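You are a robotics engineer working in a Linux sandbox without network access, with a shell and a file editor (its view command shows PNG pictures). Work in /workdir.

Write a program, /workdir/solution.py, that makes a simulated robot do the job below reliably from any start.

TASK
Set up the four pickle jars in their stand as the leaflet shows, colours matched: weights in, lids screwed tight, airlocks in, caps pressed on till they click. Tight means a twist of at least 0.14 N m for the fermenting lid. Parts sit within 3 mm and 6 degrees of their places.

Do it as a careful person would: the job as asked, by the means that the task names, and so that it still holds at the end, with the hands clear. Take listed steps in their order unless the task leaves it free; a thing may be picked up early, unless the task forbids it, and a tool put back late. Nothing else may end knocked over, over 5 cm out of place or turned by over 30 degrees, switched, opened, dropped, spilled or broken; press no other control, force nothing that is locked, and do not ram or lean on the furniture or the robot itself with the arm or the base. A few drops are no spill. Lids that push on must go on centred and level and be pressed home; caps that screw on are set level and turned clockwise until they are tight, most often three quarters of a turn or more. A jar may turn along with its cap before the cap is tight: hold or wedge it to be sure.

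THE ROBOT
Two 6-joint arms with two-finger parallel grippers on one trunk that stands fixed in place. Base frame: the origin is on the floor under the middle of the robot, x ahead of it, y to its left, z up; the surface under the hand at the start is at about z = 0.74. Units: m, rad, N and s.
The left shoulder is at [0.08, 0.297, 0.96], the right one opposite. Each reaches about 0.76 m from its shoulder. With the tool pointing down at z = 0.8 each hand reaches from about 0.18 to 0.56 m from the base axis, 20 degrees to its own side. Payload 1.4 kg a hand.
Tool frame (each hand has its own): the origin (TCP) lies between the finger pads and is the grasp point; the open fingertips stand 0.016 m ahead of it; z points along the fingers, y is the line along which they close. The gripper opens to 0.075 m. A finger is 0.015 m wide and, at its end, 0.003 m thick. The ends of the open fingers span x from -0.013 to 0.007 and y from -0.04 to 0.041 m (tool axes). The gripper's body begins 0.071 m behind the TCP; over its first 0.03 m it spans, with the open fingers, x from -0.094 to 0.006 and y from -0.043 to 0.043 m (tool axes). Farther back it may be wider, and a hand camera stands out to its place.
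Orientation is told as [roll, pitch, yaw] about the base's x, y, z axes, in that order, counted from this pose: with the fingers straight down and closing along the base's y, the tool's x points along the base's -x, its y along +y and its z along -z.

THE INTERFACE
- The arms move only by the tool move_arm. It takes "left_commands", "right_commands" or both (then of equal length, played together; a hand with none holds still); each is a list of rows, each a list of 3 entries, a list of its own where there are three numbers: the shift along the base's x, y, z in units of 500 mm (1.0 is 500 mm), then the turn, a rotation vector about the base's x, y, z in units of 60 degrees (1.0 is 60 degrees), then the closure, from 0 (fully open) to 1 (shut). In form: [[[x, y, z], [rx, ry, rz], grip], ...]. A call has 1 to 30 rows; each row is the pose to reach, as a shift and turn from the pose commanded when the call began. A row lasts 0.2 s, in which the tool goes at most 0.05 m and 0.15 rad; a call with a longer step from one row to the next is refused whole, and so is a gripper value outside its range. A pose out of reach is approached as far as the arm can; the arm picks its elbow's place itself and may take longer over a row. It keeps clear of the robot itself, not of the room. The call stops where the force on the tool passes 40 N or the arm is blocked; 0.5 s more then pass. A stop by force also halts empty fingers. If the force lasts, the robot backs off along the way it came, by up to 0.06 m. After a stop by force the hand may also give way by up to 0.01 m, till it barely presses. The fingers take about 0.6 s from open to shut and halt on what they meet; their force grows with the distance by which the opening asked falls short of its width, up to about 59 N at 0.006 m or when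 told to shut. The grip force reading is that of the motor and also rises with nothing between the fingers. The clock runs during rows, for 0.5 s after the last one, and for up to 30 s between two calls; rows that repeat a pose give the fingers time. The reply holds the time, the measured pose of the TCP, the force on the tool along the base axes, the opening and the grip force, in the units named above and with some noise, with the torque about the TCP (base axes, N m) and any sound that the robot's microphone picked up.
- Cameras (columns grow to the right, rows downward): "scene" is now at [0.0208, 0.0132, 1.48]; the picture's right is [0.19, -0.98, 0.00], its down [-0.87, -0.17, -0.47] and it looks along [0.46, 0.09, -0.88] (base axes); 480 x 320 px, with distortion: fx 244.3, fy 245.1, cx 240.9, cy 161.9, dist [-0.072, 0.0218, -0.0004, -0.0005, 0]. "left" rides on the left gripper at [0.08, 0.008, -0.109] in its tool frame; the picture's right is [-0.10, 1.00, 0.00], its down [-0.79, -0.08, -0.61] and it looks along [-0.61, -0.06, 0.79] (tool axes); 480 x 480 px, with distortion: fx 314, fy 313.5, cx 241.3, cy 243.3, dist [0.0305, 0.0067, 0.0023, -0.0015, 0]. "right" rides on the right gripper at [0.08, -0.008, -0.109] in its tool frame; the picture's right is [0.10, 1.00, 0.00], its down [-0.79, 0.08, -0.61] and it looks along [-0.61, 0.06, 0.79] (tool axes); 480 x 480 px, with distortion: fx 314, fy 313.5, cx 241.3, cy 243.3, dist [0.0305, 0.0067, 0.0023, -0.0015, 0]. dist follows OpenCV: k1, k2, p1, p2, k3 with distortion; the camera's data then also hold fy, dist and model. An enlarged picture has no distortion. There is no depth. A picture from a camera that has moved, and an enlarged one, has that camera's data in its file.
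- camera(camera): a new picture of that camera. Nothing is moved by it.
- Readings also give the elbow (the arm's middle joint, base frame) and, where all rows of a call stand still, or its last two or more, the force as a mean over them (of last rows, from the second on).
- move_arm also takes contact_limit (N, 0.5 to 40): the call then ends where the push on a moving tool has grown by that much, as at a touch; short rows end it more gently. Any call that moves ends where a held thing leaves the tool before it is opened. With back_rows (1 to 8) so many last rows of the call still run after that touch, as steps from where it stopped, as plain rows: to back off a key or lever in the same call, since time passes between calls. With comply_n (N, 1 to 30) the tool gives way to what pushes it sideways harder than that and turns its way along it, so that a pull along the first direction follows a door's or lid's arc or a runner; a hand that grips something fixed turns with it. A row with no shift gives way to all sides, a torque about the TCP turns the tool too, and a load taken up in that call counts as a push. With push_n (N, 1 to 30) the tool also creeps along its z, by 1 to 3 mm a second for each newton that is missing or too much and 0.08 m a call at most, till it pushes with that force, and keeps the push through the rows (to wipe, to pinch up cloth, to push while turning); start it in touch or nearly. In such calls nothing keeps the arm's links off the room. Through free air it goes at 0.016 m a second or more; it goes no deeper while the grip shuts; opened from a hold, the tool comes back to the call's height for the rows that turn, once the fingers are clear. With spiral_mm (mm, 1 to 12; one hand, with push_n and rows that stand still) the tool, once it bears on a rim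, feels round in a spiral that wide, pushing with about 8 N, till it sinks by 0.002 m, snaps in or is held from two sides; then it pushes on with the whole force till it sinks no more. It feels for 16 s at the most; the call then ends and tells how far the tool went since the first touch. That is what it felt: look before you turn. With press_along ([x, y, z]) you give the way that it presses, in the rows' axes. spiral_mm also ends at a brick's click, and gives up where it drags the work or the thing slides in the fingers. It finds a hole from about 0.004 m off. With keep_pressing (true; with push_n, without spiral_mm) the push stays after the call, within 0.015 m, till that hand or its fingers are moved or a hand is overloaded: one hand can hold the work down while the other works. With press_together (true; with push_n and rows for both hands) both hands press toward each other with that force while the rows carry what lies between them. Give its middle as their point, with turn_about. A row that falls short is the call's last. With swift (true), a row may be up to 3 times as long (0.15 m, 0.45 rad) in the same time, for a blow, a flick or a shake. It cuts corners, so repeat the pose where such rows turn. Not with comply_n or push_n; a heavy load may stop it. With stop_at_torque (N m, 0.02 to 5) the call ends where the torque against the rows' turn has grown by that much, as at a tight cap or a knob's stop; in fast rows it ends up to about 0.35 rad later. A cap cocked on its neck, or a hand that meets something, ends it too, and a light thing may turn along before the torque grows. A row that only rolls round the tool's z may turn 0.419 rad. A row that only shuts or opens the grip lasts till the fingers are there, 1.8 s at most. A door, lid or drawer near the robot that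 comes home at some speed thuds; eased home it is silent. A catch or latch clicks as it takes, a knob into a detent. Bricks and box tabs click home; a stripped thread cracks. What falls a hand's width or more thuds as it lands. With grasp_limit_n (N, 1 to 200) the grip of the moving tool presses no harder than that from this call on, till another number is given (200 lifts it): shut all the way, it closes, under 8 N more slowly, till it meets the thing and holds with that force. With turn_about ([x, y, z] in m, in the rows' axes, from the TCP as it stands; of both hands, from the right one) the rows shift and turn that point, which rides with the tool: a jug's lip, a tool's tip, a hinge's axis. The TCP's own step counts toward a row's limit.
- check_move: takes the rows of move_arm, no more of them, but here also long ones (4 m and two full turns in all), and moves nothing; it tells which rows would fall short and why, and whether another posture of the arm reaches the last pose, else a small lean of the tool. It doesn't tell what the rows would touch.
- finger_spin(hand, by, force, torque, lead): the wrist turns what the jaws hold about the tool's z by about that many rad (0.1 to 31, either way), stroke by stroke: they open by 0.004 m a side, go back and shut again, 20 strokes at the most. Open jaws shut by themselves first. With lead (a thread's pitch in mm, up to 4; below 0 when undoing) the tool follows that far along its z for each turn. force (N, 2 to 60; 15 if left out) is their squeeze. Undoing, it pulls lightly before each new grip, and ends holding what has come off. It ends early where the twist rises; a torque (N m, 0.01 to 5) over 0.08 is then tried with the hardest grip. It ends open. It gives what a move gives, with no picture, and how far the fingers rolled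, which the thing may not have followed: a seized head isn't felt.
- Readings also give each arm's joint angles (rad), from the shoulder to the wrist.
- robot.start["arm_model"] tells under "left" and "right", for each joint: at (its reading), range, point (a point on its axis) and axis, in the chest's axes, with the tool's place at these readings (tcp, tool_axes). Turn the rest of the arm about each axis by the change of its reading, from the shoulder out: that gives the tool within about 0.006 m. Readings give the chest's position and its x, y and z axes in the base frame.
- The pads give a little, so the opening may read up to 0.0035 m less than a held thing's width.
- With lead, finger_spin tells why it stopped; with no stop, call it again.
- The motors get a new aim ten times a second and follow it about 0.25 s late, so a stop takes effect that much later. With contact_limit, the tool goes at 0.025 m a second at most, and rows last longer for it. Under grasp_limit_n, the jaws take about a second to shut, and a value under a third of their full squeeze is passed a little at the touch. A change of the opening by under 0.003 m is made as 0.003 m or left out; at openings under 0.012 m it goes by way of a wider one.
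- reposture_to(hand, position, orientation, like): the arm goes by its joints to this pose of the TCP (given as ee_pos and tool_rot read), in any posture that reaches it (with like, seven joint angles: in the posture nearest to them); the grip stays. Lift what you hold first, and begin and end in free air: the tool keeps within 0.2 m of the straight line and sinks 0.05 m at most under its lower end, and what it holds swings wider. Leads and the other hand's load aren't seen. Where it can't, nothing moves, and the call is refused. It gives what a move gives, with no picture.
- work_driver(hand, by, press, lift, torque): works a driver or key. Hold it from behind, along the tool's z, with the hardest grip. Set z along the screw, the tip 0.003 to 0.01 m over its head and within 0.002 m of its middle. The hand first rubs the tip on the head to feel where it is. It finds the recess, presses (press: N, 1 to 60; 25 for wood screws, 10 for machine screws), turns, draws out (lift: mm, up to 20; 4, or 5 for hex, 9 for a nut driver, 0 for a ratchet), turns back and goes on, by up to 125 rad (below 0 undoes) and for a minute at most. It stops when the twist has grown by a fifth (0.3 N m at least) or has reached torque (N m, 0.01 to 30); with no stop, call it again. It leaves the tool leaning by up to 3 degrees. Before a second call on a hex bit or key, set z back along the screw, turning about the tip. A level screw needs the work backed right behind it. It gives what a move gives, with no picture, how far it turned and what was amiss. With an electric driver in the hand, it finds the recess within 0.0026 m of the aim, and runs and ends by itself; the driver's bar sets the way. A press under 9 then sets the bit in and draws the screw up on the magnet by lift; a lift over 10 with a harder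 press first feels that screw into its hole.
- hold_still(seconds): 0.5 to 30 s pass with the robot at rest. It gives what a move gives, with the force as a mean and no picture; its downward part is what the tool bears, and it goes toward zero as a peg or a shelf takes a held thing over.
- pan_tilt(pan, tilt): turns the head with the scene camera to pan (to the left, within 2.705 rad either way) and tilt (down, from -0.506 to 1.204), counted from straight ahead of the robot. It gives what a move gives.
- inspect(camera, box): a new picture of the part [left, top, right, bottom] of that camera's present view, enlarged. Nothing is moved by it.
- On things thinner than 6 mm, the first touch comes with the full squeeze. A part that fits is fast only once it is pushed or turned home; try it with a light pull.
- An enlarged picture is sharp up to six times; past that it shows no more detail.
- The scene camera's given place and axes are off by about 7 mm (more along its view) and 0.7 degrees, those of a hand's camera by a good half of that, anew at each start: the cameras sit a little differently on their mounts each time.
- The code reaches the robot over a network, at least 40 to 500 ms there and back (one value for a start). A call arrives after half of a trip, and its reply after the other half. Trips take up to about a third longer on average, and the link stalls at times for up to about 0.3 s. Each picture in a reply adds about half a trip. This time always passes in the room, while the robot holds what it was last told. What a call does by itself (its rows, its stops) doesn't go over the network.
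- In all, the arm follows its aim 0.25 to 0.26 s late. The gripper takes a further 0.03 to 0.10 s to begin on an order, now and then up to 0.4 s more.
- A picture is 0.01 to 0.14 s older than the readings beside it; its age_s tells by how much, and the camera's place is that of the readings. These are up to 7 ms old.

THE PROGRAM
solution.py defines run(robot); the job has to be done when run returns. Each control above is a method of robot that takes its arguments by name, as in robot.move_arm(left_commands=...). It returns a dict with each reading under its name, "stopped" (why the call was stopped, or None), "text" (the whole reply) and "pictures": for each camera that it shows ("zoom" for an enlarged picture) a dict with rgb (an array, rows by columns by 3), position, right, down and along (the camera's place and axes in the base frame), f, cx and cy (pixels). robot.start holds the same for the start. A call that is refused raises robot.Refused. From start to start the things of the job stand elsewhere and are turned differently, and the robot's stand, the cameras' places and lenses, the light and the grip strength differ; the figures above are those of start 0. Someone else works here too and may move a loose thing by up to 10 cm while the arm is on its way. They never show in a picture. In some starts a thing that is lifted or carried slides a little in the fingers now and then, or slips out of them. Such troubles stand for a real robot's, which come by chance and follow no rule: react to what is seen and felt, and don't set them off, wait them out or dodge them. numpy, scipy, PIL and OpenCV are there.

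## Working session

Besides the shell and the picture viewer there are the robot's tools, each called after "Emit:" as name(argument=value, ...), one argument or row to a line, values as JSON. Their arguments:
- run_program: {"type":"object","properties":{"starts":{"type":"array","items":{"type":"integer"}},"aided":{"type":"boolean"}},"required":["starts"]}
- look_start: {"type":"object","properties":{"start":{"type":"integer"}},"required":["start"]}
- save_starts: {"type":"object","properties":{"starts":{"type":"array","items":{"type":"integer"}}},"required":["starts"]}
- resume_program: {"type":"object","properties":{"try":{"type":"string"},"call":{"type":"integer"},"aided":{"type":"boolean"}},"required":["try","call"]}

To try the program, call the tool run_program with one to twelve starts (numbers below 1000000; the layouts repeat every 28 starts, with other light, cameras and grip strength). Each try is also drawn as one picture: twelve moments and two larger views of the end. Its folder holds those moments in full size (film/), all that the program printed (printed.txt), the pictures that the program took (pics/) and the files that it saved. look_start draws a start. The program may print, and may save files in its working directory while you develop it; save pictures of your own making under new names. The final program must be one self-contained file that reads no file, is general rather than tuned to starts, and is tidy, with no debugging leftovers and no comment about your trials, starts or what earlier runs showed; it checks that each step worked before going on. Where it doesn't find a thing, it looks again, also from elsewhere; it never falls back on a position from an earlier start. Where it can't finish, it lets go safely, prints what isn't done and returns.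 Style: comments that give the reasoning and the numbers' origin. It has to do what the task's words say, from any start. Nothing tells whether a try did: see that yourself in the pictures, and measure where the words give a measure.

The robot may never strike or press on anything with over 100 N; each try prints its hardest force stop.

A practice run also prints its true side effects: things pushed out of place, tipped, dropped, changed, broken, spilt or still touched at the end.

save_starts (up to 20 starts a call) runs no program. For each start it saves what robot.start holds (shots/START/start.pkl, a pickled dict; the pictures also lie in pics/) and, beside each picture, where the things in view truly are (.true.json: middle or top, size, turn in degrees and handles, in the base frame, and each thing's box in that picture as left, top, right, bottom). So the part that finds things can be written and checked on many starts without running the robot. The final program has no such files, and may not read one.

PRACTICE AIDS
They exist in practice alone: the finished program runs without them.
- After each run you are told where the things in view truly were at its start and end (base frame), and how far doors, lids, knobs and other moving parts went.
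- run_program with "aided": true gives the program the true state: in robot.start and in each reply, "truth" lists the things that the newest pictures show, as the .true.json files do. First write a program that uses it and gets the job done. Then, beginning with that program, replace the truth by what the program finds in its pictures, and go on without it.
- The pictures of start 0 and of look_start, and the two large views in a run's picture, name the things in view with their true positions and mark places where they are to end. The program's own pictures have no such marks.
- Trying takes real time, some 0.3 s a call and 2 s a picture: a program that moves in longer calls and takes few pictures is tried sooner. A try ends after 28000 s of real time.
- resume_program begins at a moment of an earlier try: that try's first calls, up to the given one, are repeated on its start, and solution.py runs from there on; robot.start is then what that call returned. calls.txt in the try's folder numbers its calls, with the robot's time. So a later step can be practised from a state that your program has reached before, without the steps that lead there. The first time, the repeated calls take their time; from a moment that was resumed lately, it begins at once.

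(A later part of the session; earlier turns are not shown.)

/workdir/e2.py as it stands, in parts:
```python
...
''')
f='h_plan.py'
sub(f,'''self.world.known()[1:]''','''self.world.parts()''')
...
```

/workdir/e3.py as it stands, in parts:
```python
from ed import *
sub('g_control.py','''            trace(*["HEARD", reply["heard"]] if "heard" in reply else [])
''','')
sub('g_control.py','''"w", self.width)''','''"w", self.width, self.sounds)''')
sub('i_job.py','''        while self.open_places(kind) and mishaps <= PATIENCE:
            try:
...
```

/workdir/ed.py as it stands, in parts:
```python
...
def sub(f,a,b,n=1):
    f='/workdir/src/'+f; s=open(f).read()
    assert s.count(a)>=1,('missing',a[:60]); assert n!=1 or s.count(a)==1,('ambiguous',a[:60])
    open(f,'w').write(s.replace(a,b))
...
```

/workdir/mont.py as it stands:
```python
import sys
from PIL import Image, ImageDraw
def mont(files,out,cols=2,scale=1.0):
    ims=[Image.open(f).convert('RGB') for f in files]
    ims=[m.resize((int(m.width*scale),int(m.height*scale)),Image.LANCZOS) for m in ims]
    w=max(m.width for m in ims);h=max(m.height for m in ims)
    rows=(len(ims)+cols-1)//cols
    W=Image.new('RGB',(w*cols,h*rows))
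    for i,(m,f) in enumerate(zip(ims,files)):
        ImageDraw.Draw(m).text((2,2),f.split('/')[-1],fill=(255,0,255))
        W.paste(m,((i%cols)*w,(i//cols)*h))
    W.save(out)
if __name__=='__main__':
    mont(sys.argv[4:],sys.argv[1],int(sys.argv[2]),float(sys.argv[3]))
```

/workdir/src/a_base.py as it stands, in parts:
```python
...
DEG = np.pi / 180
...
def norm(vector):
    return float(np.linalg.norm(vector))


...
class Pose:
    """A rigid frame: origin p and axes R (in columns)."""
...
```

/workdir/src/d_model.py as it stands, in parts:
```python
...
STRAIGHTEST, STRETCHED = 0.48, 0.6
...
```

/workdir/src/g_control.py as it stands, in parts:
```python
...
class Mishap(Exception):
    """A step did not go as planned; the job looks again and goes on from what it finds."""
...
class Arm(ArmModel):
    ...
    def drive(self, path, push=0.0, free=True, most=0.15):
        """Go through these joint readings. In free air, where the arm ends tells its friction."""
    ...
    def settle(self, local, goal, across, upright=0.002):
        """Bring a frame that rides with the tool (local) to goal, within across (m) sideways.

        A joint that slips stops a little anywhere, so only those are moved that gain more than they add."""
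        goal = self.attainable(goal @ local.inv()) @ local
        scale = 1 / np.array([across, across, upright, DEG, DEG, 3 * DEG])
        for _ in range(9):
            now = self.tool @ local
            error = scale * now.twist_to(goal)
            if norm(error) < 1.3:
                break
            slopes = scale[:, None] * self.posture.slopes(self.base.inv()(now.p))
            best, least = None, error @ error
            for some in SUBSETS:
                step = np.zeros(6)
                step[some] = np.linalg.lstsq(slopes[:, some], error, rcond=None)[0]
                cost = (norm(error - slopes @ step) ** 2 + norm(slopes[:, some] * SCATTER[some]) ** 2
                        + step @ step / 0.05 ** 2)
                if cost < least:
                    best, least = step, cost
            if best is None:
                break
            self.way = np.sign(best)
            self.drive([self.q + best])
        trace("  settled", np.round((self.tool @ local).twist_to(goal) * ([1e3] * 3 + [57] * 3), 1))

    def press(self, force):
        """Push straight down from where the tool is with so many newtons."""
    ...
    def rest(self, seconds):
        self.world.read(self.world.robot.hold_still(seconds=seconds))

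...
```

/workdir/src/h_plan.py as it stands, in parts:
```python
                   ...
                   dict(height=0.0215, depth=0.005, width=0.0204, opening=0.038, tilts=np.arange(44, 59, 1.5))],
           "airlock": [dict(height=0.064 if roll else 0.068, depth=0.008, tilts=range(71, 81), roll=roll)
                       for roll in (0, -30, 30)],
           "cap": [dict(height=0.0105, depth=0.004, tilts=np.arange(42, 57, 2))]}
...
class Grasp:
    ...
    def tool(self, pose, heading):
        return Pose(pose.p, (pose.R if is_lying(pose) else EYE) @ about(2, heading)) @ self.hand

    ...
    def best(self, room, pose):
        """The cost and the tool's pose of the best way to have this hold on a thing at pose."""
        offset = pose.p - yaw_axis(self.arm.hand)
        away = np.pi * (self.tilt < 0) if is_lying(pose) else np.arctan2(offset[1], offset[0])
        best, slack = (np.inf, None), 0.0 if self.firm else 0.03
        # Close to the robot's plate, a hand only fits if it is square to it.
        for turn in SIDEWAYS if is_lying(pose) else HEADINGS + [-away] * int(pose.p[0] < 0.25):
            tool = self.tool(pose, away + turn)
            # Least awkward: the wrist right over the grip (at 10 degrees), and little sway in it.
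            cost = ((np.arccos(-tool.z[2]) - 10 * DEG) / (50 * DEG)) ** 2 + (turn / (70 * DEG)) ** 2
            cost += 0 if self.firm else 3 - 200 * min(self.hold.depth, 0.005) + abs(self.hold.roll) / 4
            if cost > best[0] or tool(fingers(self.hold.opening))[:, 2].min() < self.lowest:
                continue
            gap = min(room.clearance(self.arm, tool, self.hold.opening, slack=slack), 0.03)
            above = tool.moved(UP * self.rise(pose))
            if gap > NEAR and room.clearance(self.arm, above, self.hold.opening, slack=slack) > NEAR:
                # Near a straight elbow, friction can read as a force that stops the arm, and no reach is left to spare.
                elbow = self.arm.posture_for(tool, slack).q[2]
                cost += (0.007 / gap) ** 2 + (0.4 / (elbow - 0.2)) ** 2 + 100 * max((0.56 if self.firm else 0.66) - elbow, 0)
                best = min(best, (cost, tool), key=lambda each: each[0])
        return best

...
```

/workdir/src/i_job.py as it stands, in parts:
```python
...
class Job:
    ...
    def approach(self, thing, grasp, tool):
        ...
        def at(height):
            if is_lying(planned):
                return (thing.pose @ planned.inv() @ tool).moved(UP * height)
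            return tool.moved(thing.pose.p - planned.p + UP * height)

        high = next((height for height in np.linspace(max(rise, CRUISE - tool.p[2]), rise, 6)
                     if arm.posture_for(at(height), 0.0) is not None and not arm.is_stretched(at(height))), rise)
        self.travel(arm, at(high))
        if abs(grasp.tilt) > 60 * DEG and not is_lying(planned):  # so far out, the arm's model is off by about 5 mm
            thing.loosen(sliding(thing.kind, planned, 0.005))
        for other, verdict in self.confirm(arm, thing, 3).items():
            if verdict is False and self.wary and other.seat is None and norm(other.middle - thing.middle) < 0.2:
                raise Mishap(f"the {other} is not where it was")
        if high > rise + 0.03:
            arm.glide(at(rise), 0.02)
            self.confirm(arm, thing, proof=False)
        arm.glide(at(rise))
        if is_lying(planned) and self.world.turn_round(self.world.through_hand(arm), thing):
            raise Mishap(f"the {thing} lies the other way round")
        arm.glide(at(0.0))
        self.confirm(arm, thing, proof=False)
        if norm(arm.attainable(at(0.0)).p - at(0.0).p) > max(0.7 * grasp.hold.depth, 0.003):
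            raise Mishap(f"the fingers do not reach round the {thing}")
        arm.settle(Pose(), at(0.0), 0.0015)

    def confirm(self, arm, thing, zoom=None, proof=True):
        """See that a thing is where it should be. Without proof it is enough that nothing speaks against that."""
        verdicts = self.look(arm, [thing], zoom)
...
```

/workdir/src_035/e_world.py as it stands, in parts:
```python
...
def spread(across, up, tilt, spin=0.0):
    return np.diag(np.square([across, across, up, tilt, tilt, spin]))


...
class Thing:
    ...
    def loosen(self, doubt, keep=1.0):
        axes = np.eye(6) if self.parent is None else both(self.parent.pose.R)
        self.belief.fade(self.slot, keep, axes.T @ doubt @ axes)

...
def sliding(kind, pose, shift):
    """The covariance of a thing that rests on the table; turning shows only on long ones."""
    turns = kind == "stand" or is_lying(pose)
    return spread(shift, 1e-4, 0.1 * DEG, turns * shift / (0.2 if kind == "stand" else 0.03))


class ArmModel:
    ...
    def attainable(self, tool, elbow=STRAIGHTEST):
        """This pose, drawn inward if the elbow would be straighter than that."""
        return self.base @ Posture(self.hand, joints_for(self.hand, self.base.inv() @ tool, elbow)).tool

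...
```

```bash
cd /workdir; F=""; for s in 4 60 200; do echo == $s; tac runs/043_start$s/trace.txt | sed '/PLAN/q' | tac | grep "left airlock\|MISHAP\|settled\|REP" | cut -c1-110 | head -7; for k in pre post; do n=$(grep "REP $k" runs/043_start$s/trace.txt | head -1 | awk '{print $4}'); F="$F runs/043_start$s/p$(printf %04d $n).jpg"; done; done; python3 mont.py /tmp/m.png 6 0.5 $F
```

```text
== 4
39     left airlock 182 0.62 0.76 [ 2.4 -1.   1.5 -0.2 -0.3 -0. ]
43     left airlock 232 1.0 0.73 [ 4.4  0.6 -1.9  0.1  0.7 -0. ]
52   settled [ 2.5  0.1 14.3  0.  -2.4 -0.2]
52 REP pre 53 [-11.8   8.6  11. ] [-0.17  1.63  0.39 -0.14  1.42 -0.56]
54 REP post 55 0.0
55 MISHAP the grip on the airlock is 0 mm wide
== 60
39     left airlock 183 0.63 0.73 [ 0.4 -2.1 -1.  -0.3 -0.3 -0. ]
43     left airlock 225 0.97 0.74 [ 2.5  0.2 -1.5  0.2  0.6 -0. ]
43   settled [ 1.   1.2 -1.1 -0.1 -0.2  0. ]
43 REP pre 44 [2.9 0.6 9.7] [-0.17  1.53  0.56 -0.23  1.42 -0.56]
45 REP post 46 0.0
46 MISHAP the grip on the airlock is 0 mm wide
== 200
55     left airlock 183 0.63 0.71 [-0.5 -1.4 -1.2 -0.4 -0.3 -0. ]
59     left airlock 228 1.0 0.7 [ 2.7 -0.3 -2.9 -0.1  0.6 -0. ]
60   settled [ 1.1  0.1 -1.7 -0.  -0.3 -0.1]
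60 REP pre 61 [ 2.8 -0.7  9.9] [-0.17  1.57  0.5  -0.24  1.41 -0.55]
62 REP post 63 0.0336
64 MISHAP stopped in row 5 (left hand): the held thing left the tool; the commanded pose is now the measured o
79     left airlock 162 0.96 0.52 [-5.  -1.5  2.6  0.1  0.1  0. ]
```

View /tmp/m.png

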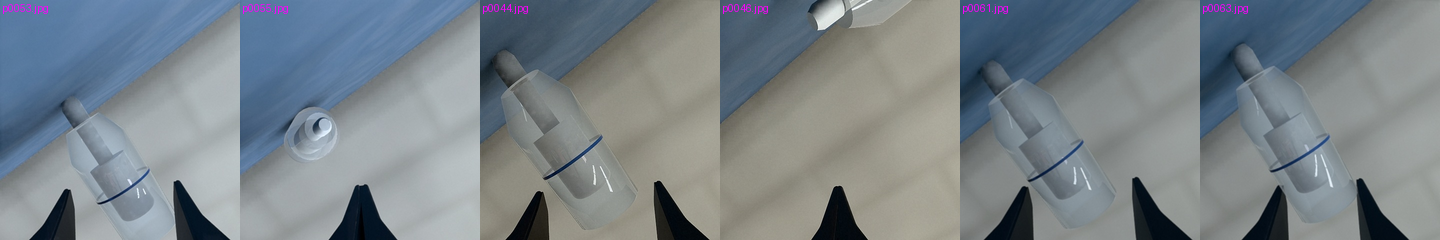

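```bash
cd /workdir && cat > /tmp/a.py <<'E'
from ed import *
sub('h_plan.py','''           "airlock": [dict(height=0.064 if roll else 0.068, depth=0.008, tilts=range(71, 81), roll=roll)
                       for roll in (0, -30, 30)],''','''           "airlock": [dict(height=0.063 if roll else 0.068, depth=depth, tilts=range(71, 81), roll=roll)
                       for roll in (0, -30, 30) for depth in (0.008, 0.004)],''')
sub('h_plan.py','''3 - 200 * min(self.hold.depth, 0.005) + abs(self.hold.roll) / 4''','''2 + 2000 * max(0.007 - self.hold.depth, 0) + abs(self.hold.roll) / 4''')
sub('i_job.py','''            thing.loosen(sliding(thing.kind, planned, 0.005))''','''            thing.loosen(spread(0.005, 0.004, 0.5 * DEG))''')
sub('i_job.py','''        if norm(arm.attainable(at(0.0)).p - at(0.0).p) > max(0.7 * grasp.hold.depth, 0.003):
            raise Mishap(f"the fingers do not reach round the {thing}")
        arm.settle(Pose(), at(0.0), 0.0015)
''','''        arm.settle(Pose(), at(0.0), 0.0015)
        if arm.q[2] < STRETCHED and norm(arm.tool.p - at(0.0).p) > max(0.7 * grasp.hold.depth, 0.0035):
            raise Mishap(f"the fingers do not reach round the {thing}")
''')
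sub('g_control.py','''            self.drive([self.q + best])
''','''            self.drive([self.q + best])
            if self.q[2] < STRETCHED:  # it may swing for a while
                self.rest(2.5)
''')
E
python3 - < /tmp/a.py; python3 mk.py xs.py
```

```text
(no output)
```

Emit:
run_program(
  starts=[200,4,60,312],
)

```text
start 200: the program ran to its end; ended at 335 s after 155 calls; force stops 0; side effects: pk block is still touched; picture: runs/044_start200/film.png
truly, at the start (base frame, m): pickle stand middle [0.488, 0.044, 0.753], turned -100.0 degrees; fermenting cabbage jar middle [0.55, -0.207, 0.787], turned 72.0 degrees; pickling weight middle [0.339, 0.252, 0.751], turned 116.0 degrees; airlock middle [0.535, 0.298, 0.777], turned 137.0 degrees; fermenting radish jar middle [0.536, 0.391, 0.787], turned 32.0 degrees; pickling weight middle [0.401, 0.467, 0.751], turned -176.0 degrees; airlock middle [0.799, 0.426, 0.777], turned -117.0 degrees; fermenting carrot jar middle [0.568, -0.36, 0.787], turned 18.0 degrees; pickling weight middle [0.526, 0.585, 0.751], turned 122.0 degrees; airlock middle [0.631, 0.216, 0.777], turned 120.0 degrees; fermenting beetroot jar middle [0.721, 0.29, 0.787], turned 44.0 degrees; pickling weight middle [0.41, 0.362, 0.751], turned -51.0 degrees; airlock middle [0.364, 0.544, 0.777], turned 149.0 degrees; fermenting lid middle [0.642, -0.046, 0.753], turned 158.0 degrees; airlock cap middle [0.646, -0.237, 0.746], turned 28.0 degrees; fermenting lid middle [0.343, -0.149, 0.753], turned 161.0 degrees
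truly, at the end (base frame, m): pickle stand middle [0.488, 0.044, 0.753], turned -100.0 degrees; fermenting cabbage jar middle [0.55, -0.207, 0.787], turned 72.0 degrees; pickling weight middle [0.339, 0.252, 0.751], turned 116.0 degrees; airlock middle [0.535, 0.298, 0.777], turned 137.0 degrees; fermenting radish jar middle [0.536, 0.391, 0.787], turned 32.0 degrees; pickling weight middle [0.401, 0.467, 0.751], turned -176.0 degrees; airlock middle [0.799, 0.426, 0.777], turned -117.0 degrees; fermenting carrot jar middle [0.568, -0.36, 0.787], turned 18.0 degrees; pickling weight middle [0.526, 0.585, 0.751], turned 122.0 degrees; airlock middle [0.631, 0.216, 0.777], turned 120.0 degrees; fermenting beetroot jar middle [0.721, 0.29, 0.787], turned 44.0 degrees; pickling weight middle [0.41, 0.362, 0.751], turned -51.0 degrees; airlock middle [0.364, 0.544, 0.777], turned 149.0 degrees; fermenting lid middle [0.642, -0.046, 0.753], turned 158.0 degrees; airlock cap middle [0.646, -0.237, 0.746], turned 28.0 degrees; fermenting lid middle [0.343, -0.149, 0.753], turned 161.0 degrees
[0.778 0.42  0.74 ] (left 75, 0, 22.3, array([-0.16,  1.51,  0.55, -0.19,  1.59,  0.01]))
the fingers do not reach round the airlock
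[0.784 0.424 0.736] (left 76, 30, 52.4, array([-0.17,  1.55,  0.52, -0.22,  1.41, -0.56]))
the fingers do not reach round the airlock
[0.783 0.423 0.737] (left 76, 30, 50.3, array([-0.17,  1.54,  0.54, -0.23,  1.41, -0.55]))
the fingers do not reach round the airlock

start 4: the program ran to its end; ended at 298 s after 139 calls; force stops 0; side effects: none; picture: runs/044_start4/film.png
truly, at the start (base frame, m): pickle stand middle [0.488, 0.044, 0.753], turned -100.0 degrees; fermenting cabbage jar middle [0.55, -0.207, 0.787], turned 72.0 degrees; pickling weight middle [0.339, 0.252, 0.751], turned 116.0 degrees; airlock middle [0.535, 0.298, 0.777], turned 137.0 degrees; fermenting radish jar middle [0.536, 0.391, 0.787], turned 32.0 degrees; pickling weight middle [0.401, 0.467, 0.751], turned -176.0 degrees; airlock middle [0.799, 0.426, 0.777], turned -117.0 degrees; fermenting carrot jar middle [0.568, -0.36, 0.787], turned 18.0 degrees; pickling weight middle [0.526, 0.585, 0.751], turned 122.0 degrees; airlock middle [0.631, 0.216, 0.777], turned 120.0 degrees; fermenting beetroot jar middle [0.721, 0.29, 0.787], turned 44.0 degrees; pickling weight middle [0.41, 0.362, 0.751], turned -51.0 degrees; airlock middle [0.364, 0.544, 0.777], turned 149.0 degrees; fermenting lid middle [0.642, -0.046, 0.753], turned 158.0 degrees; airlock cap middle [0.646, -0.237, 0.746], turned 28.0 degrees; fermenting lid middle [0.343, -0.149, 0.753], turned 161.0 degrees
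truly, at the end (base frame, m): pickle stand middle [0.488, 0.044, 0.753], turned -100.0 degrees; fermenting cabbage jar middle [0.55, -0.207, 0.787], turned 72.0 degrees; pickling weight middle [0.339, 0.252, 0.751], turned 116.0 degrees; airlock middle [0.535, 0.298, 0.777], turned 137.0 degrees; fermenting radish jar middle [0.536, 0.391, 0.787], turned 32.0 degrees; pickling weight middle [0.401, 0.467, 0.751], turned -176.0 degrees; airlock middle [0.375, -0.308, 0.755], turned 121.0 degrees; fermenting carrot jar middle [0.568, -0.36, 0.787], turned 18.0 degrees; pickling weight middle [0.526, 0.585, 0.751], turned 122.0 degrees; airlock middle [0.631, 0.216, 0.777], turned 120.0 degrees; fermenting beetroot jar middle [0.721, 0.29, 0.787], turned 44.0 degrees; pickling weight middle [0.41, 0.362, 0.751], turned -51.0 degrees; airlock middle [0.364, 0.544, 0.777], turned 149.0 degrees; fermenting lid middle [0.642, -0.046, 0.753], turned 158.0 degrees; airlock cap middle [0.646, -0.237, 0.746], turned 28.0 degrees; fermenting lid middle [0.343, -0.149, 0.753], turned 161.0 degrees
[0.808 0.434 0.74 ] (left 76, 0, 41.5, array([-0.14,  1.54,  0.5 , -0.18,  1.7 ,  0.04]))
the fingers do not reach round the airlock
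[0.811 0.436 0.738] (left 77, 30, 56.2, array([-0.17,  1.57,  0.49, -0.23,  1.41, -0.55]))
the airlock is not where it should be

start 60: the program ran to its end; ended at 154 s after 62 calls; force stops 0; side effects: none; picture: runs/044_start60/film.png
truly, at the start (base frame, m): pickle stand middle [0.488, 0.044, 0.753], turned -100.0 degrees; fermenting cabbage jar middle [0.55, -0.207, 0.787], turned 72.0 degrees; pickling weight middle [0.339, 0.252, 0.751], turned 116.0 degrees; airlock middle [0.535, 0.298, 0.777], turned 137.0 degrees; fermenting radish jar middle [0.536, 0.391, 0.787], turned 32.0 degrees; pickling weight middle [0.401, 0.467, 0.751], turned -176.0 degrees; airlock middle [0.799, 0.426, 0.777], turned -117.0 degrees; fermenting carrot jar middle [0.568, -0.36, 0.787], turned 18.0 degrees; pickling weight middle [0.526, 0.585, 0.751], turned 122.0 degrees; airlock middle [0.631, 0.216, 0.777], turned 120.0 degrees; fermenting beetroot jar middle [0.721, 0.29, 0.787], turned 44.0 degrees; pickling weight middle [0.41, 0.362, 0.751], turned -51.0 degrees; airlock middle [0.364, 0.544, 0.777], turned 149.0 degrees; fermenting lid middle [0.642, -0.046, 0.753], turned 158.0 degrees; fermenting lid middle [0.343, -0.149, 0.753], turned 161.0 degrees; airlock cap middle [0.386, -0.231, 0.746], turned -39.0 degrees
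truly, at the end (base frame, m): pickle stand middle [0.488, 0.044, 0.753], turned -100.0 degrees; fermenting cabbage jar middle [0.55, -0.207, 0.787], turned 72.0 degrees; pickling weight middle [0.339, 0.252, 0.751], turned 116.0 degrees; airlock middle [0.535, 0.298, 0.777], turned 137.0 degrees; fermenting radish jar middle [0.536, 0.391, 0.787], turned 32.0 degrees; pickling weight middle [0.401, 0.467, 0.751], turned -176.0 degrees; airlock middle [0.323, -0.068, 0.777], turned 167.0 degrees; fermenting carrot jar middle [0.568, -0.36, 0.787], turned 18.0 degrees; pickling weight middle [0.526, 0.585, 0.751], turned 122.0 degrees; airlock middle [0.631, 0.216, 0.777], turned 120.0 degrees; fermenting beetroot jar middle [0.721, 0.29, 0.787], turned 44.0 degrees; pickling weight middle [0.41, 0.362, 0.751], turned -51.0 degrees; fermenting lid middle [0.642, -0.046, 0.753], turned 158.0 degrees; airlock cap middle [0.646, -0.237, 0.746], turned 28.0 degrees; fermenting lid middle [0.343, -0.149, 0.753], turned 161.0 degrees; airlock cap middle [0.386, -0.231, 0.746], turned -39.0 degrees
[0.79  0.438 0.74 ] (left 76, 0, 34.2, array([-0.14,  1.5 ,  0.56, -0.2 ,  1.7 ,  0.03]))
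carried

start 312: the program ran to its end; ended at 125 s after 62 calls; force stops 0; side effects: none; picture: runs/044_start312/film.png
truly, at the start (base frame, m): pickle stand middle [0.488, 0.044, 0.753], turned -100.0 degrees; fermenting cabbage jar middle [0.55, -0.207, 0.787], turned 72.0 degrees; pickling weight middle [0.339, 0.252, 0.751], turned 116.0 degrees; airlock middle [0.535, 0.298, 0.777], turned 137.0 degrees; fermenting radish jar middle [0.536, 0.391, 0.787], turned 32.0 degrees; pickling weight middle [0.401, 0.467, 0.751], turned -176.0 degrees; airlock middle [0.799, 0.426, 0.777], turned -117.0 degrees; fermenting carrot jar middle [0.568, -0.36, 0.787], turned 18.0 degrees; pickling weight middle [0.526, 0.585, 0.751], turned 122.0 degrees; airlock middle [0.631, 0.216, 0.777], turned 120.0 degrees; fermenting beetroot jar middle [0.721, 0.29, 0.787], turned 44.0 degrees; pickling weight middle [0.41, 0.362, 0.751], turned -51.0 degrees; airlock middle [0.364, 0.544, 0.777], turned 149.0 degrees; fermenting lid middle [0.642, -0.046, 0.753], turned 158.0 degrees; airlock cap middle [0.646, -0.237, 0.746], turned 28.0 degrees; fermenting lid middle [0.343, -0.149, 0.753], turned 161.0 degrees
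truly, at the end (base frame, m): pickle stand middle [0.488, 0.044, 0.753], turned -100.0 degrees; fermenting cabbage jar middle [0.55, -0.207, 0.787], turned 72.0 degrees; pickling weight middle [0.339, 0.252, 0.751], turned 116.0 degrees; airlock middle [0.535, 0.298, 0.777], turned 137.0 degrees; fermenting radish jar middle [0.536, 0.391, 0.787], turned 32.0 degrees; pickling weight middle [0.401, 0.467, 0.751], turned -176.0 degrees; airlock middle [0.323, -0.075, 0.777], turned 171.0 degrees; fermenting carrot jar middle [0.568, -0.36, 0.787], turned 18.0 degrees; pickling weight middle [0.526, 0.585, 0.751], turned 122.0 degrees; airlock middle [0.631, 0.216, 0.777], turned 120.0 degrees; fermenting beetroot jar middle [0.721, 0.29, 0.787], turned 44.0 degrees; pickling weight middle [0.41, 0.362, 0.751], turned -51.0 degrees; airlock middle [0.364, 0.544, 0.777], turned 149.0 degrees; fermenting lid middle [0.642, -0.046, 0.753], turned 158.0 degrees; airlock cap middle [0.646, -0.237, 0.746], turned 28.0 degrees; fermenting lid middle [0.343, -0.149, 0.753], turned 161.0 degrees
[0.8   0.419 0.74 ] (left 76, 0, 33.7, array([-0.14,  1.5 ,  0.57, -0.22,  1.7 ,  0.04]))
carried
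```

```bash
cd /workdir && ls && wc -l src/*.py && cat mk.py && cat lint.py
```

```text
am.py
am2.py
am3.py
ba.py
dev.py
devlib.py
dv.py
e1.py
e2.py
e3.py
e4.py
ed.py
ev.py
exp.py
fk.py
flip.py
fr.py
hb.py
kin.py
lagfit.py
lint.py
mc.py
mg.py
mk.py
mk.sh
mont.py
ov.py
pan.py
pathchk.py
pics
rect.py
runs
shots
sn.py
solution.py
src
src_020
src_021
src_026
src_028
src_030
src_033
src_035
start0
t1.py
t10.py
t11.py
t12.py
t13.py
t2.py
t3.py
t4.py
t5.py
t6.py
t7.py
t8.py
t9.py
tb.py
tb2.py
tmp
tr.sh
ts.py
view.py
wb.py
why.py
x1.py
x2.py
x3.py
x4.py
xd.py
xf.py
xg.py
xl.py
xp.py
xs.py
zv.py
    86 src/a_base.py
   165 src/b_shapes.py
   170 src/c_vision.py
   116 src/d_model.py
   300 src/e_world.py
   445 src/f_survey.py
   192 src/g_control.py
   345 src/h_plan.py
   604 src/i_job.py
  2423 total
"""mk.py final | mk.py exp.py [run call]  (exp.py defines main(robot); with run+call, STATE holds the snapshot)"""
import sys,glob,re,pickle,base64
s=''.join(open(f).read() for f in sorted(glob.glob('/workdir/src/*.py')))
if sys.argv[1]=='final':
    s=re.sub(r'^ *(trace|snapshot|check|record)\(.*\n','',s,flags=re.M)
else:
    s=s.replace('\ndef run(robot):','\ndef run_job(robot):')+open('dev.py').read()+open(sys.argv[1]).read(); n=0
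    if len(sys.argv)>2:
        n=int(sys.argv[3]); s+='\nSTATE=%r\n'%base64.b64encode(pickle.load(open(f'runs/{sys.argv[2]}/states.pkl','rb'))[n]).decode()
    s+=f'\ndef run(robot): harness(robot,main,{n})\n'
compile(s,'solution.py','exec'); open('/workdir/solution.py','w').write(s)
import ast,re,collections
s=open('/workdir/solution.py').read(); t=ast.parse(s)
words=collections.Counter(re.findall(r'[A-Za-z_]\w*',s))
for n in ast.walk(t):
    if isinstance(n,(ast.FunctionDef,ast.ClassDef)) and words[n.name]<2 and not n.name.startswith('__'): print('unused def',n.name)
    if isinstance(n,ast.FunctionDef):
        st={x.id for x in ast.walk(n) if isinstance(x,ast.Name) and isinstance(x.ctx,ast.Store)}|{a.arg for a in n.args.args}
        ld={x.id for x in ast.walk(n) if isinstance(x,ast.Name) and isinstance(x.ctx,ast.Load)}
        if st-ld-{'_','self'}: print(n.name,'unused',st-ld-{'_','self'})
at=lambda c:{x.attr for x in ast.walk(t) if isinstance(x,ast.Attribute) and isinstance(x.ctx,c)}
print('attrs never read',at(ast.Store)-at(ast.Load))
print('globals',[x.id for n in t.body if isinstance(n,ast.Assign) for x in ast.walk(n) if isinstance(x,ast.Name) and isinstance(x.ctx,ast.Store) and words[x.id]<2])
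print(re.findall(r'.*\b(?:trace|snapshot|record|truth|pickle\.|open\().*',s))
```

```bash
cd /workdir && cat fk.py && cat mc.py && diff -r src_035 src
```

```text
"""kinematic fake: tests planning/logic, no vision. fk.py N (saved layout) or RUN (state after begin)"""
from sn import *
import glob
class Fake:
    Refused=RuntimeError
    def __init__(s,start):
        s.start=start; s.r={k:v for k,v in s.start.items() if k!='pictures'}; s.calls=0; s.rows=0; s.goal=None; s.w=0; s.maxpush=0
    def move_arm(s,**k):
        s.calls+=1
        for h in SIDE:
            rows=k.get(h+'_commands')
            if not rows: continue
            h0=h
            s.rows+=len(rows); a=s.job.world.arms[h]; last=np.zeros(6)
            for r in rows:
                t=np.r_[np.array(r[0])*0.5,np.array(r[1])*60*DEG]
                assert norm((t-last)[:3])<0.05 and norm(rotvec(rot(t[3:])@rot(last[3:]).T))<0.15,(t,last); last=t
            q=s.goal if s.goal is not None else a.q; s.goal=None
            p=Posture(h,q).tool
            s.r[h+'_ee_pos']=p.p; s.r[h+'_tool_rot']=Rotation.from_matrix(p.R@TOOL_DOWN).as_euler('xyz')
            s.r[h+'_width']=s.w if rows[-1][2]==1 else 0.075*(1-rows[-1][2]); s.r[h+'_ft_torque']=[0,0,0.3*(s.job.doubted is not None and s.job.doubted.turned>5.5)]
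        return dict(s.r,stopped=None,text='',heard='snap' if s.maxpush>12 else '')
_drive=Arm.drive
def drive(self,path,*a,**k):
    self.world.robot.goal=path[-1]; self.world.robot.maxpush=np.max(k.get('push',0)); _drive(self,path,*a,**k)
Arm.drive=drive
def layout(n):
    T=[]
    for f in glob.glob(f'shots/{n}/pics/*.true.json'):
        for t in json.load(open(f))['things']:
            if not any(u['centre']==t['centre'] for u in T): T.append(t)
    return T
def make(n):
    if n.isdigit():
        R=Fake(pickle.load(open(f'shots/{n}/start.pkl','rb'))); j=Job(R); W=j.world; R.job=j
        j.park(W.arms.values())
        for k,c,p in truth_scene(layout(n)):
            t=next(t for t in W.things if t.kind==k and t.local is None and (c is None or t.colour==c)); t.put(p,np.zeros((6,6)))
    else:
        run,_,k=n.partition('@'); k=int(k or min(pickle.load(open(f'runs/{run}/states.pkl','rb')))); j=state(run,k); L=log(run)
        R=Fake(next(L[i][2] for i in range(k,0,-1) if 'left_ee_pos' in L[i][2])); j.robot=j.world.robot=R; R.job=j
    for a in j.world.arms.values(): a.slant=0.0
    for t in j.world.things: t.turned=getattr(t,"turned",0.0); t.misses=0; t.set_aside=False
    if j.world.rack and j.world.rack.top>0.765: j.world.rack.top=0.758; k=np.argmin(j.world.rack.half); j.world.rack.half[k]=0.022; j.world.rack.middle[0]+=0.004
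    if j.world.leaflet: j.world.leaflet.lean=0.5
    j.look=lambda arm,things,*a,**k:{t:True for t in things}
    _take=j.take
    def take(thing,g): R.w=g.hold.width; return _take(thing,g)
    j.take=take
    return R,j
def trial(n):
    R,j=make(n); t0=time.time(); out=[]
    _app=j.approach; _sd=j.set_down
    def app(t,g,tool): out.append(f"{'s' if t.seat else t.kind[0]}{g.arm.hand[0].upper()}{g.tilt/DEG:.0f}"); return _app(t,g,tool)
    def sd(t,l): out[-1]+="*"; return _sd(t,l)
    j.approach=app; j.set_down=sd
    for kind in SEAT:
        try:
            for _ in range(20):
                if j.open_places(kind): j.step(kind); j.planner.tried.clear()
        except Mishap as e:
            left=[t.pose.p[:2].round(3) for t in j.world.known(kind) if not t.seat]
            if left: out.append(f'!! {e} {left}')
    return f"{n} {' '.join(out)} | {R.calls} {R.rows} {round(time.time()-t0)}s"
if __name__=='__main__':
    from multiprocessing import Pool
    for line in Pool(min(8,len(sys.argv)-1)).imap(trial,sys.argv[1:]): print(line)
"""planner Monte Carlo with random arm errors and part noise: mc.py SEED0 COUNT [layouts]"""
from mg import *
import fk
def setup(L,seed):
    R,j=nominal(L); rng=np.random.default_rng(seed*100+L); W=j.world
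    for a in W.arms.values():
        a.errors[:12]=np.r_[0.004+0.010*rng.normal(),0.003*rng.normal(size=2),np.array([0,-1,0])*DEG+0.4*DEG*rng.normal(size=3),0.5*DEG*rng.normal(size=3),2.5*DEG*rng.normal(size=3)]
        a.errors[18:]=0; a.correct(np.zeros(30))
    for t in W.parts(): t.local=t.local.moved(np.r_[0.0015*rng.normal(size=2),0])
    if seed%2:  # someone moves one loose thing by up to 10 cm
        for _ in range(50):
            t=W.parts()[rng.integers(len(W.parts()))]; d=about(2,rng.uniform(0,7))[:,0]*rng.uniform(0.04,0.1); p=t.pose.p+d
            if not is_lying(t.pose) and Room(W,[t]).distances(p[None])[0]>RADIUS[t.kind]+0.02 and W.table.outside(p)<-0.05 and 0.27<p[0]<0.66: t.local=t.local.moved(d); break
    return R,j
def job(a):
    fk.make=lambda n:setup(*a)
    try: return f'L{a[0]} s{a[1]}'+fk.trial('')
    except Exception as e: return f'L{a[0]} s{a[1]} !! EXC {e!r}'
if __name__=='__main__':
    from multiprocessing import Pool
    s0,c=int(sys.argv[1]),int(sys.argv[2])
    for l in Pool(2).imap(job,[(L,s) for s in range(s0,s0+c) for L in [int(a) for a in sys.argv[3:]] or range(28)]): print(l,flush=True)
diff -r src_035/a_base.py src/a_base.py
11a12
> import contextlib
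diff -r src_035/d_model.py src/d_model.py
12c12
< END_LOW, END_HIGH = np.array([-2.55, -1.52, 0.34, -1.52, 0.05, -2.04]), np.array([2.55, 2.04, 3.04, 1.525, 3.09, 2.04])
---
> END_LOW, END_HIGH = np.array([-2.55, -1.52, 0.44, -1.52, 0.05, -2.04]), np.array([2.55, 2.04, 3.04, 1.525, 3.09, 2.04])
14,15c14,15
< # The elbow is straight at 0.24 rad. Near that it has to turn far for a short step of the tool.
< STRAIGHTEST, STRETCHED = 0.38, 0.6
---
> # The elbow is straight at 0.24 rad. Near that it turns far for a short step, and below 0.44 the arm may swing.
> STRAIGHTEST, STRETCHED = 0.48, 0.6
diff -r src_035/g_control.py src/g_control.py
24a25,28
> class Stuck(Exception):
>     """An arm does not come free; the job has to end."""
> 
> 
140a145,146
>             if self.q[2] < STRETCHED:  # it may swing for a while
>                 self.rest(2.5)
diff -r src_035/h_plan.py src/h_plan.py
21c21,22
< # camera hangs low; it clears the stand or the rack if a lid is held by its grommet, or the hand is rolled on a knob.
---
> # camera hangs low; it clears the stand or the rack if a lid is held by its grommet, or if the hand is rolled.
> # A rolled hand grips lower, so that its upper finger still meets the thing's side.
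28,29c29,30
<            "airlock": [dict(height=0.068, depth=0.005, tilts=np.arange(70.5, 79, 1.5)),
<                        dict(height=0.07, depth=0.0, tilts=np.arange(70.5, 79, 1.5))],
---
>            "airlock": [dict(height=0.063 if roll else 0.068, depth=depth, tilts=range(71, 81), roll=roll)
>                        for roll in (0, -30, 30) for depth in (0.008, 0.004)],
31c32
< HEADINGS = sorted(np.arange(-105, 106, 15) * DEG, key=abs)  # of the lean, from straight away from the shoulder
---
> HEADINGS = sorted(np.r_[-105:106:15, -10, -5, 5, 10] * DEG, key=abs)  # of the lean, from straight out
123c124
<             cost += 0 if self.firm else 3 - 200 * min(self.hold.depth, 0.005) + abs(self.hold.roll) / 2
---
>             cost += 0 if self.firm else 2 + 2000 * max(0.007 - self.hold.depth, 0) + abs(self.hold.roll) / 4
129c130
<                 # Near a straight elbow, the joints' friction can read as a force that stops the arm.
---
>                 # Near a straight elbow, friction can read as a force that stops the arm, and no reach is left to spare.
131c132
<                 cost += (0.007 / gap) ** 2 + (0.4 / (elbow - 0.2)) ** 2 + 100 * max(0.56 - elbow, 0)
---
>                 cost += (0.007 / gap) ** 2 + (0.4 / (elbow - 0.2)) ** 2 + 100 * max((0.56 if self.firm else 0.66) - elbow, 0)
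228a230,232
>     def least_cost(self, grasps, room, pose):
>         return min((cost for cost, _ in self.choices(grasps, room, pose).values()), default=np.inf)
> 
256c260
<         """Things of later kinds that could not be taken any more from behind the filled stand."""
---
>         """Things of later kinds that would be much harder to take from behind the filled stand than they are now."""
260c264,266
<                 if self.choices(self.all_grasps(thing), self.later_room(thing), thing.pose):
---
>                 grasps = self.all_grasps(thing)
>                 later = self.least_cost(grasps, self.later_room(thing), thing.pose)
>                 if later < REGRASP:
262c268
<                 else:
---
>                 elif later > self.least_cost(grasps, Room(self.world, [thing]), thing.pose) + 1:
296,297c302,303
<             rest = min((cost for cost, _ in self.choices(grasps, later, pose).values()), default=None)
<             if rest is not None and (thing.holder or norm(pose.p - thing.pose.p) > 0.06):
---
>             rest = self.least_cost(grasps, later, pose)
>             if rest < np.inf and (thing.holder or norm(pose.p - thing.pose.p) > 0.06):
diff -r src_035/i_job.py src/i_job.py
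230a231,232
>         if abs(grasp.tilt) > 60 * DEG and not is_lying(planned):  # so far out, the arm's model is off by about 5 mm
>             thing.loosen(spread(0.005, 0.004, 0.5 * DEG))
242a245,246
>         if arm.q[2] < STRETCHED and norm(arm.tool.p - at(0.0).p) > max(0.7 * grasp.hold.depth, 0.0035):
>             raise Mishap(f"the fingers do not reach round the {thing}")
538c542
<                 arm.glide(arm.attainable(arm.tool.moved(UP * (top - arm.tool.p[2])), STRETCHED), free=arm.aim_known)
---
>                 self.raise_hand(arm, top)
540a545,555
>     def raise_hand(self, arm, height):
>         """A hand that is stopped on its way up time and again is not forced; what it holds is left on the table."""
>         for _ in range(6):
>             with contextlib.suppress(Mishap):
>                 goal = arm.attainable(arm.tool.moved(UP * (height - arm.tool.p[2])), STRETCHED)
>                 return arm.glide(goal, free=arm.aim_known)
>         if arm.held and arm.held.pose.p[2] < TABLE_Z + 0.02:
>             with contextlib.suppress(Mishap):
>                 arm.open_to(arm.width + 0.02)
>         raise Stuck(f"the {arm.hand} arm does not come free")
> 
579,586c594,604
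<     for _ in range(2):  # a second pass takes up what the last look found wanting
<         for kind in SEAT:
<             job.stage(kind)
<         job.finish()
<         if not job.undone():
<             print("All four jars are set up.")
<             return
<     print("Not done:", ", ".join(job.undone()))
---
>     try:
>         for _ in range(2):  # a second pass takes up what the last look found wanting
>             for kind in SEAT:
>                 job.stage(kind)
>             job.finish()
>             if not job.undone():
>                 print("All four jars are set up.")
>                 return
>     except Stuck as stuck:
>         print(stuck)
>     print("Not done:", ", ".join(job.undone()) or "the hands are not clear")
```

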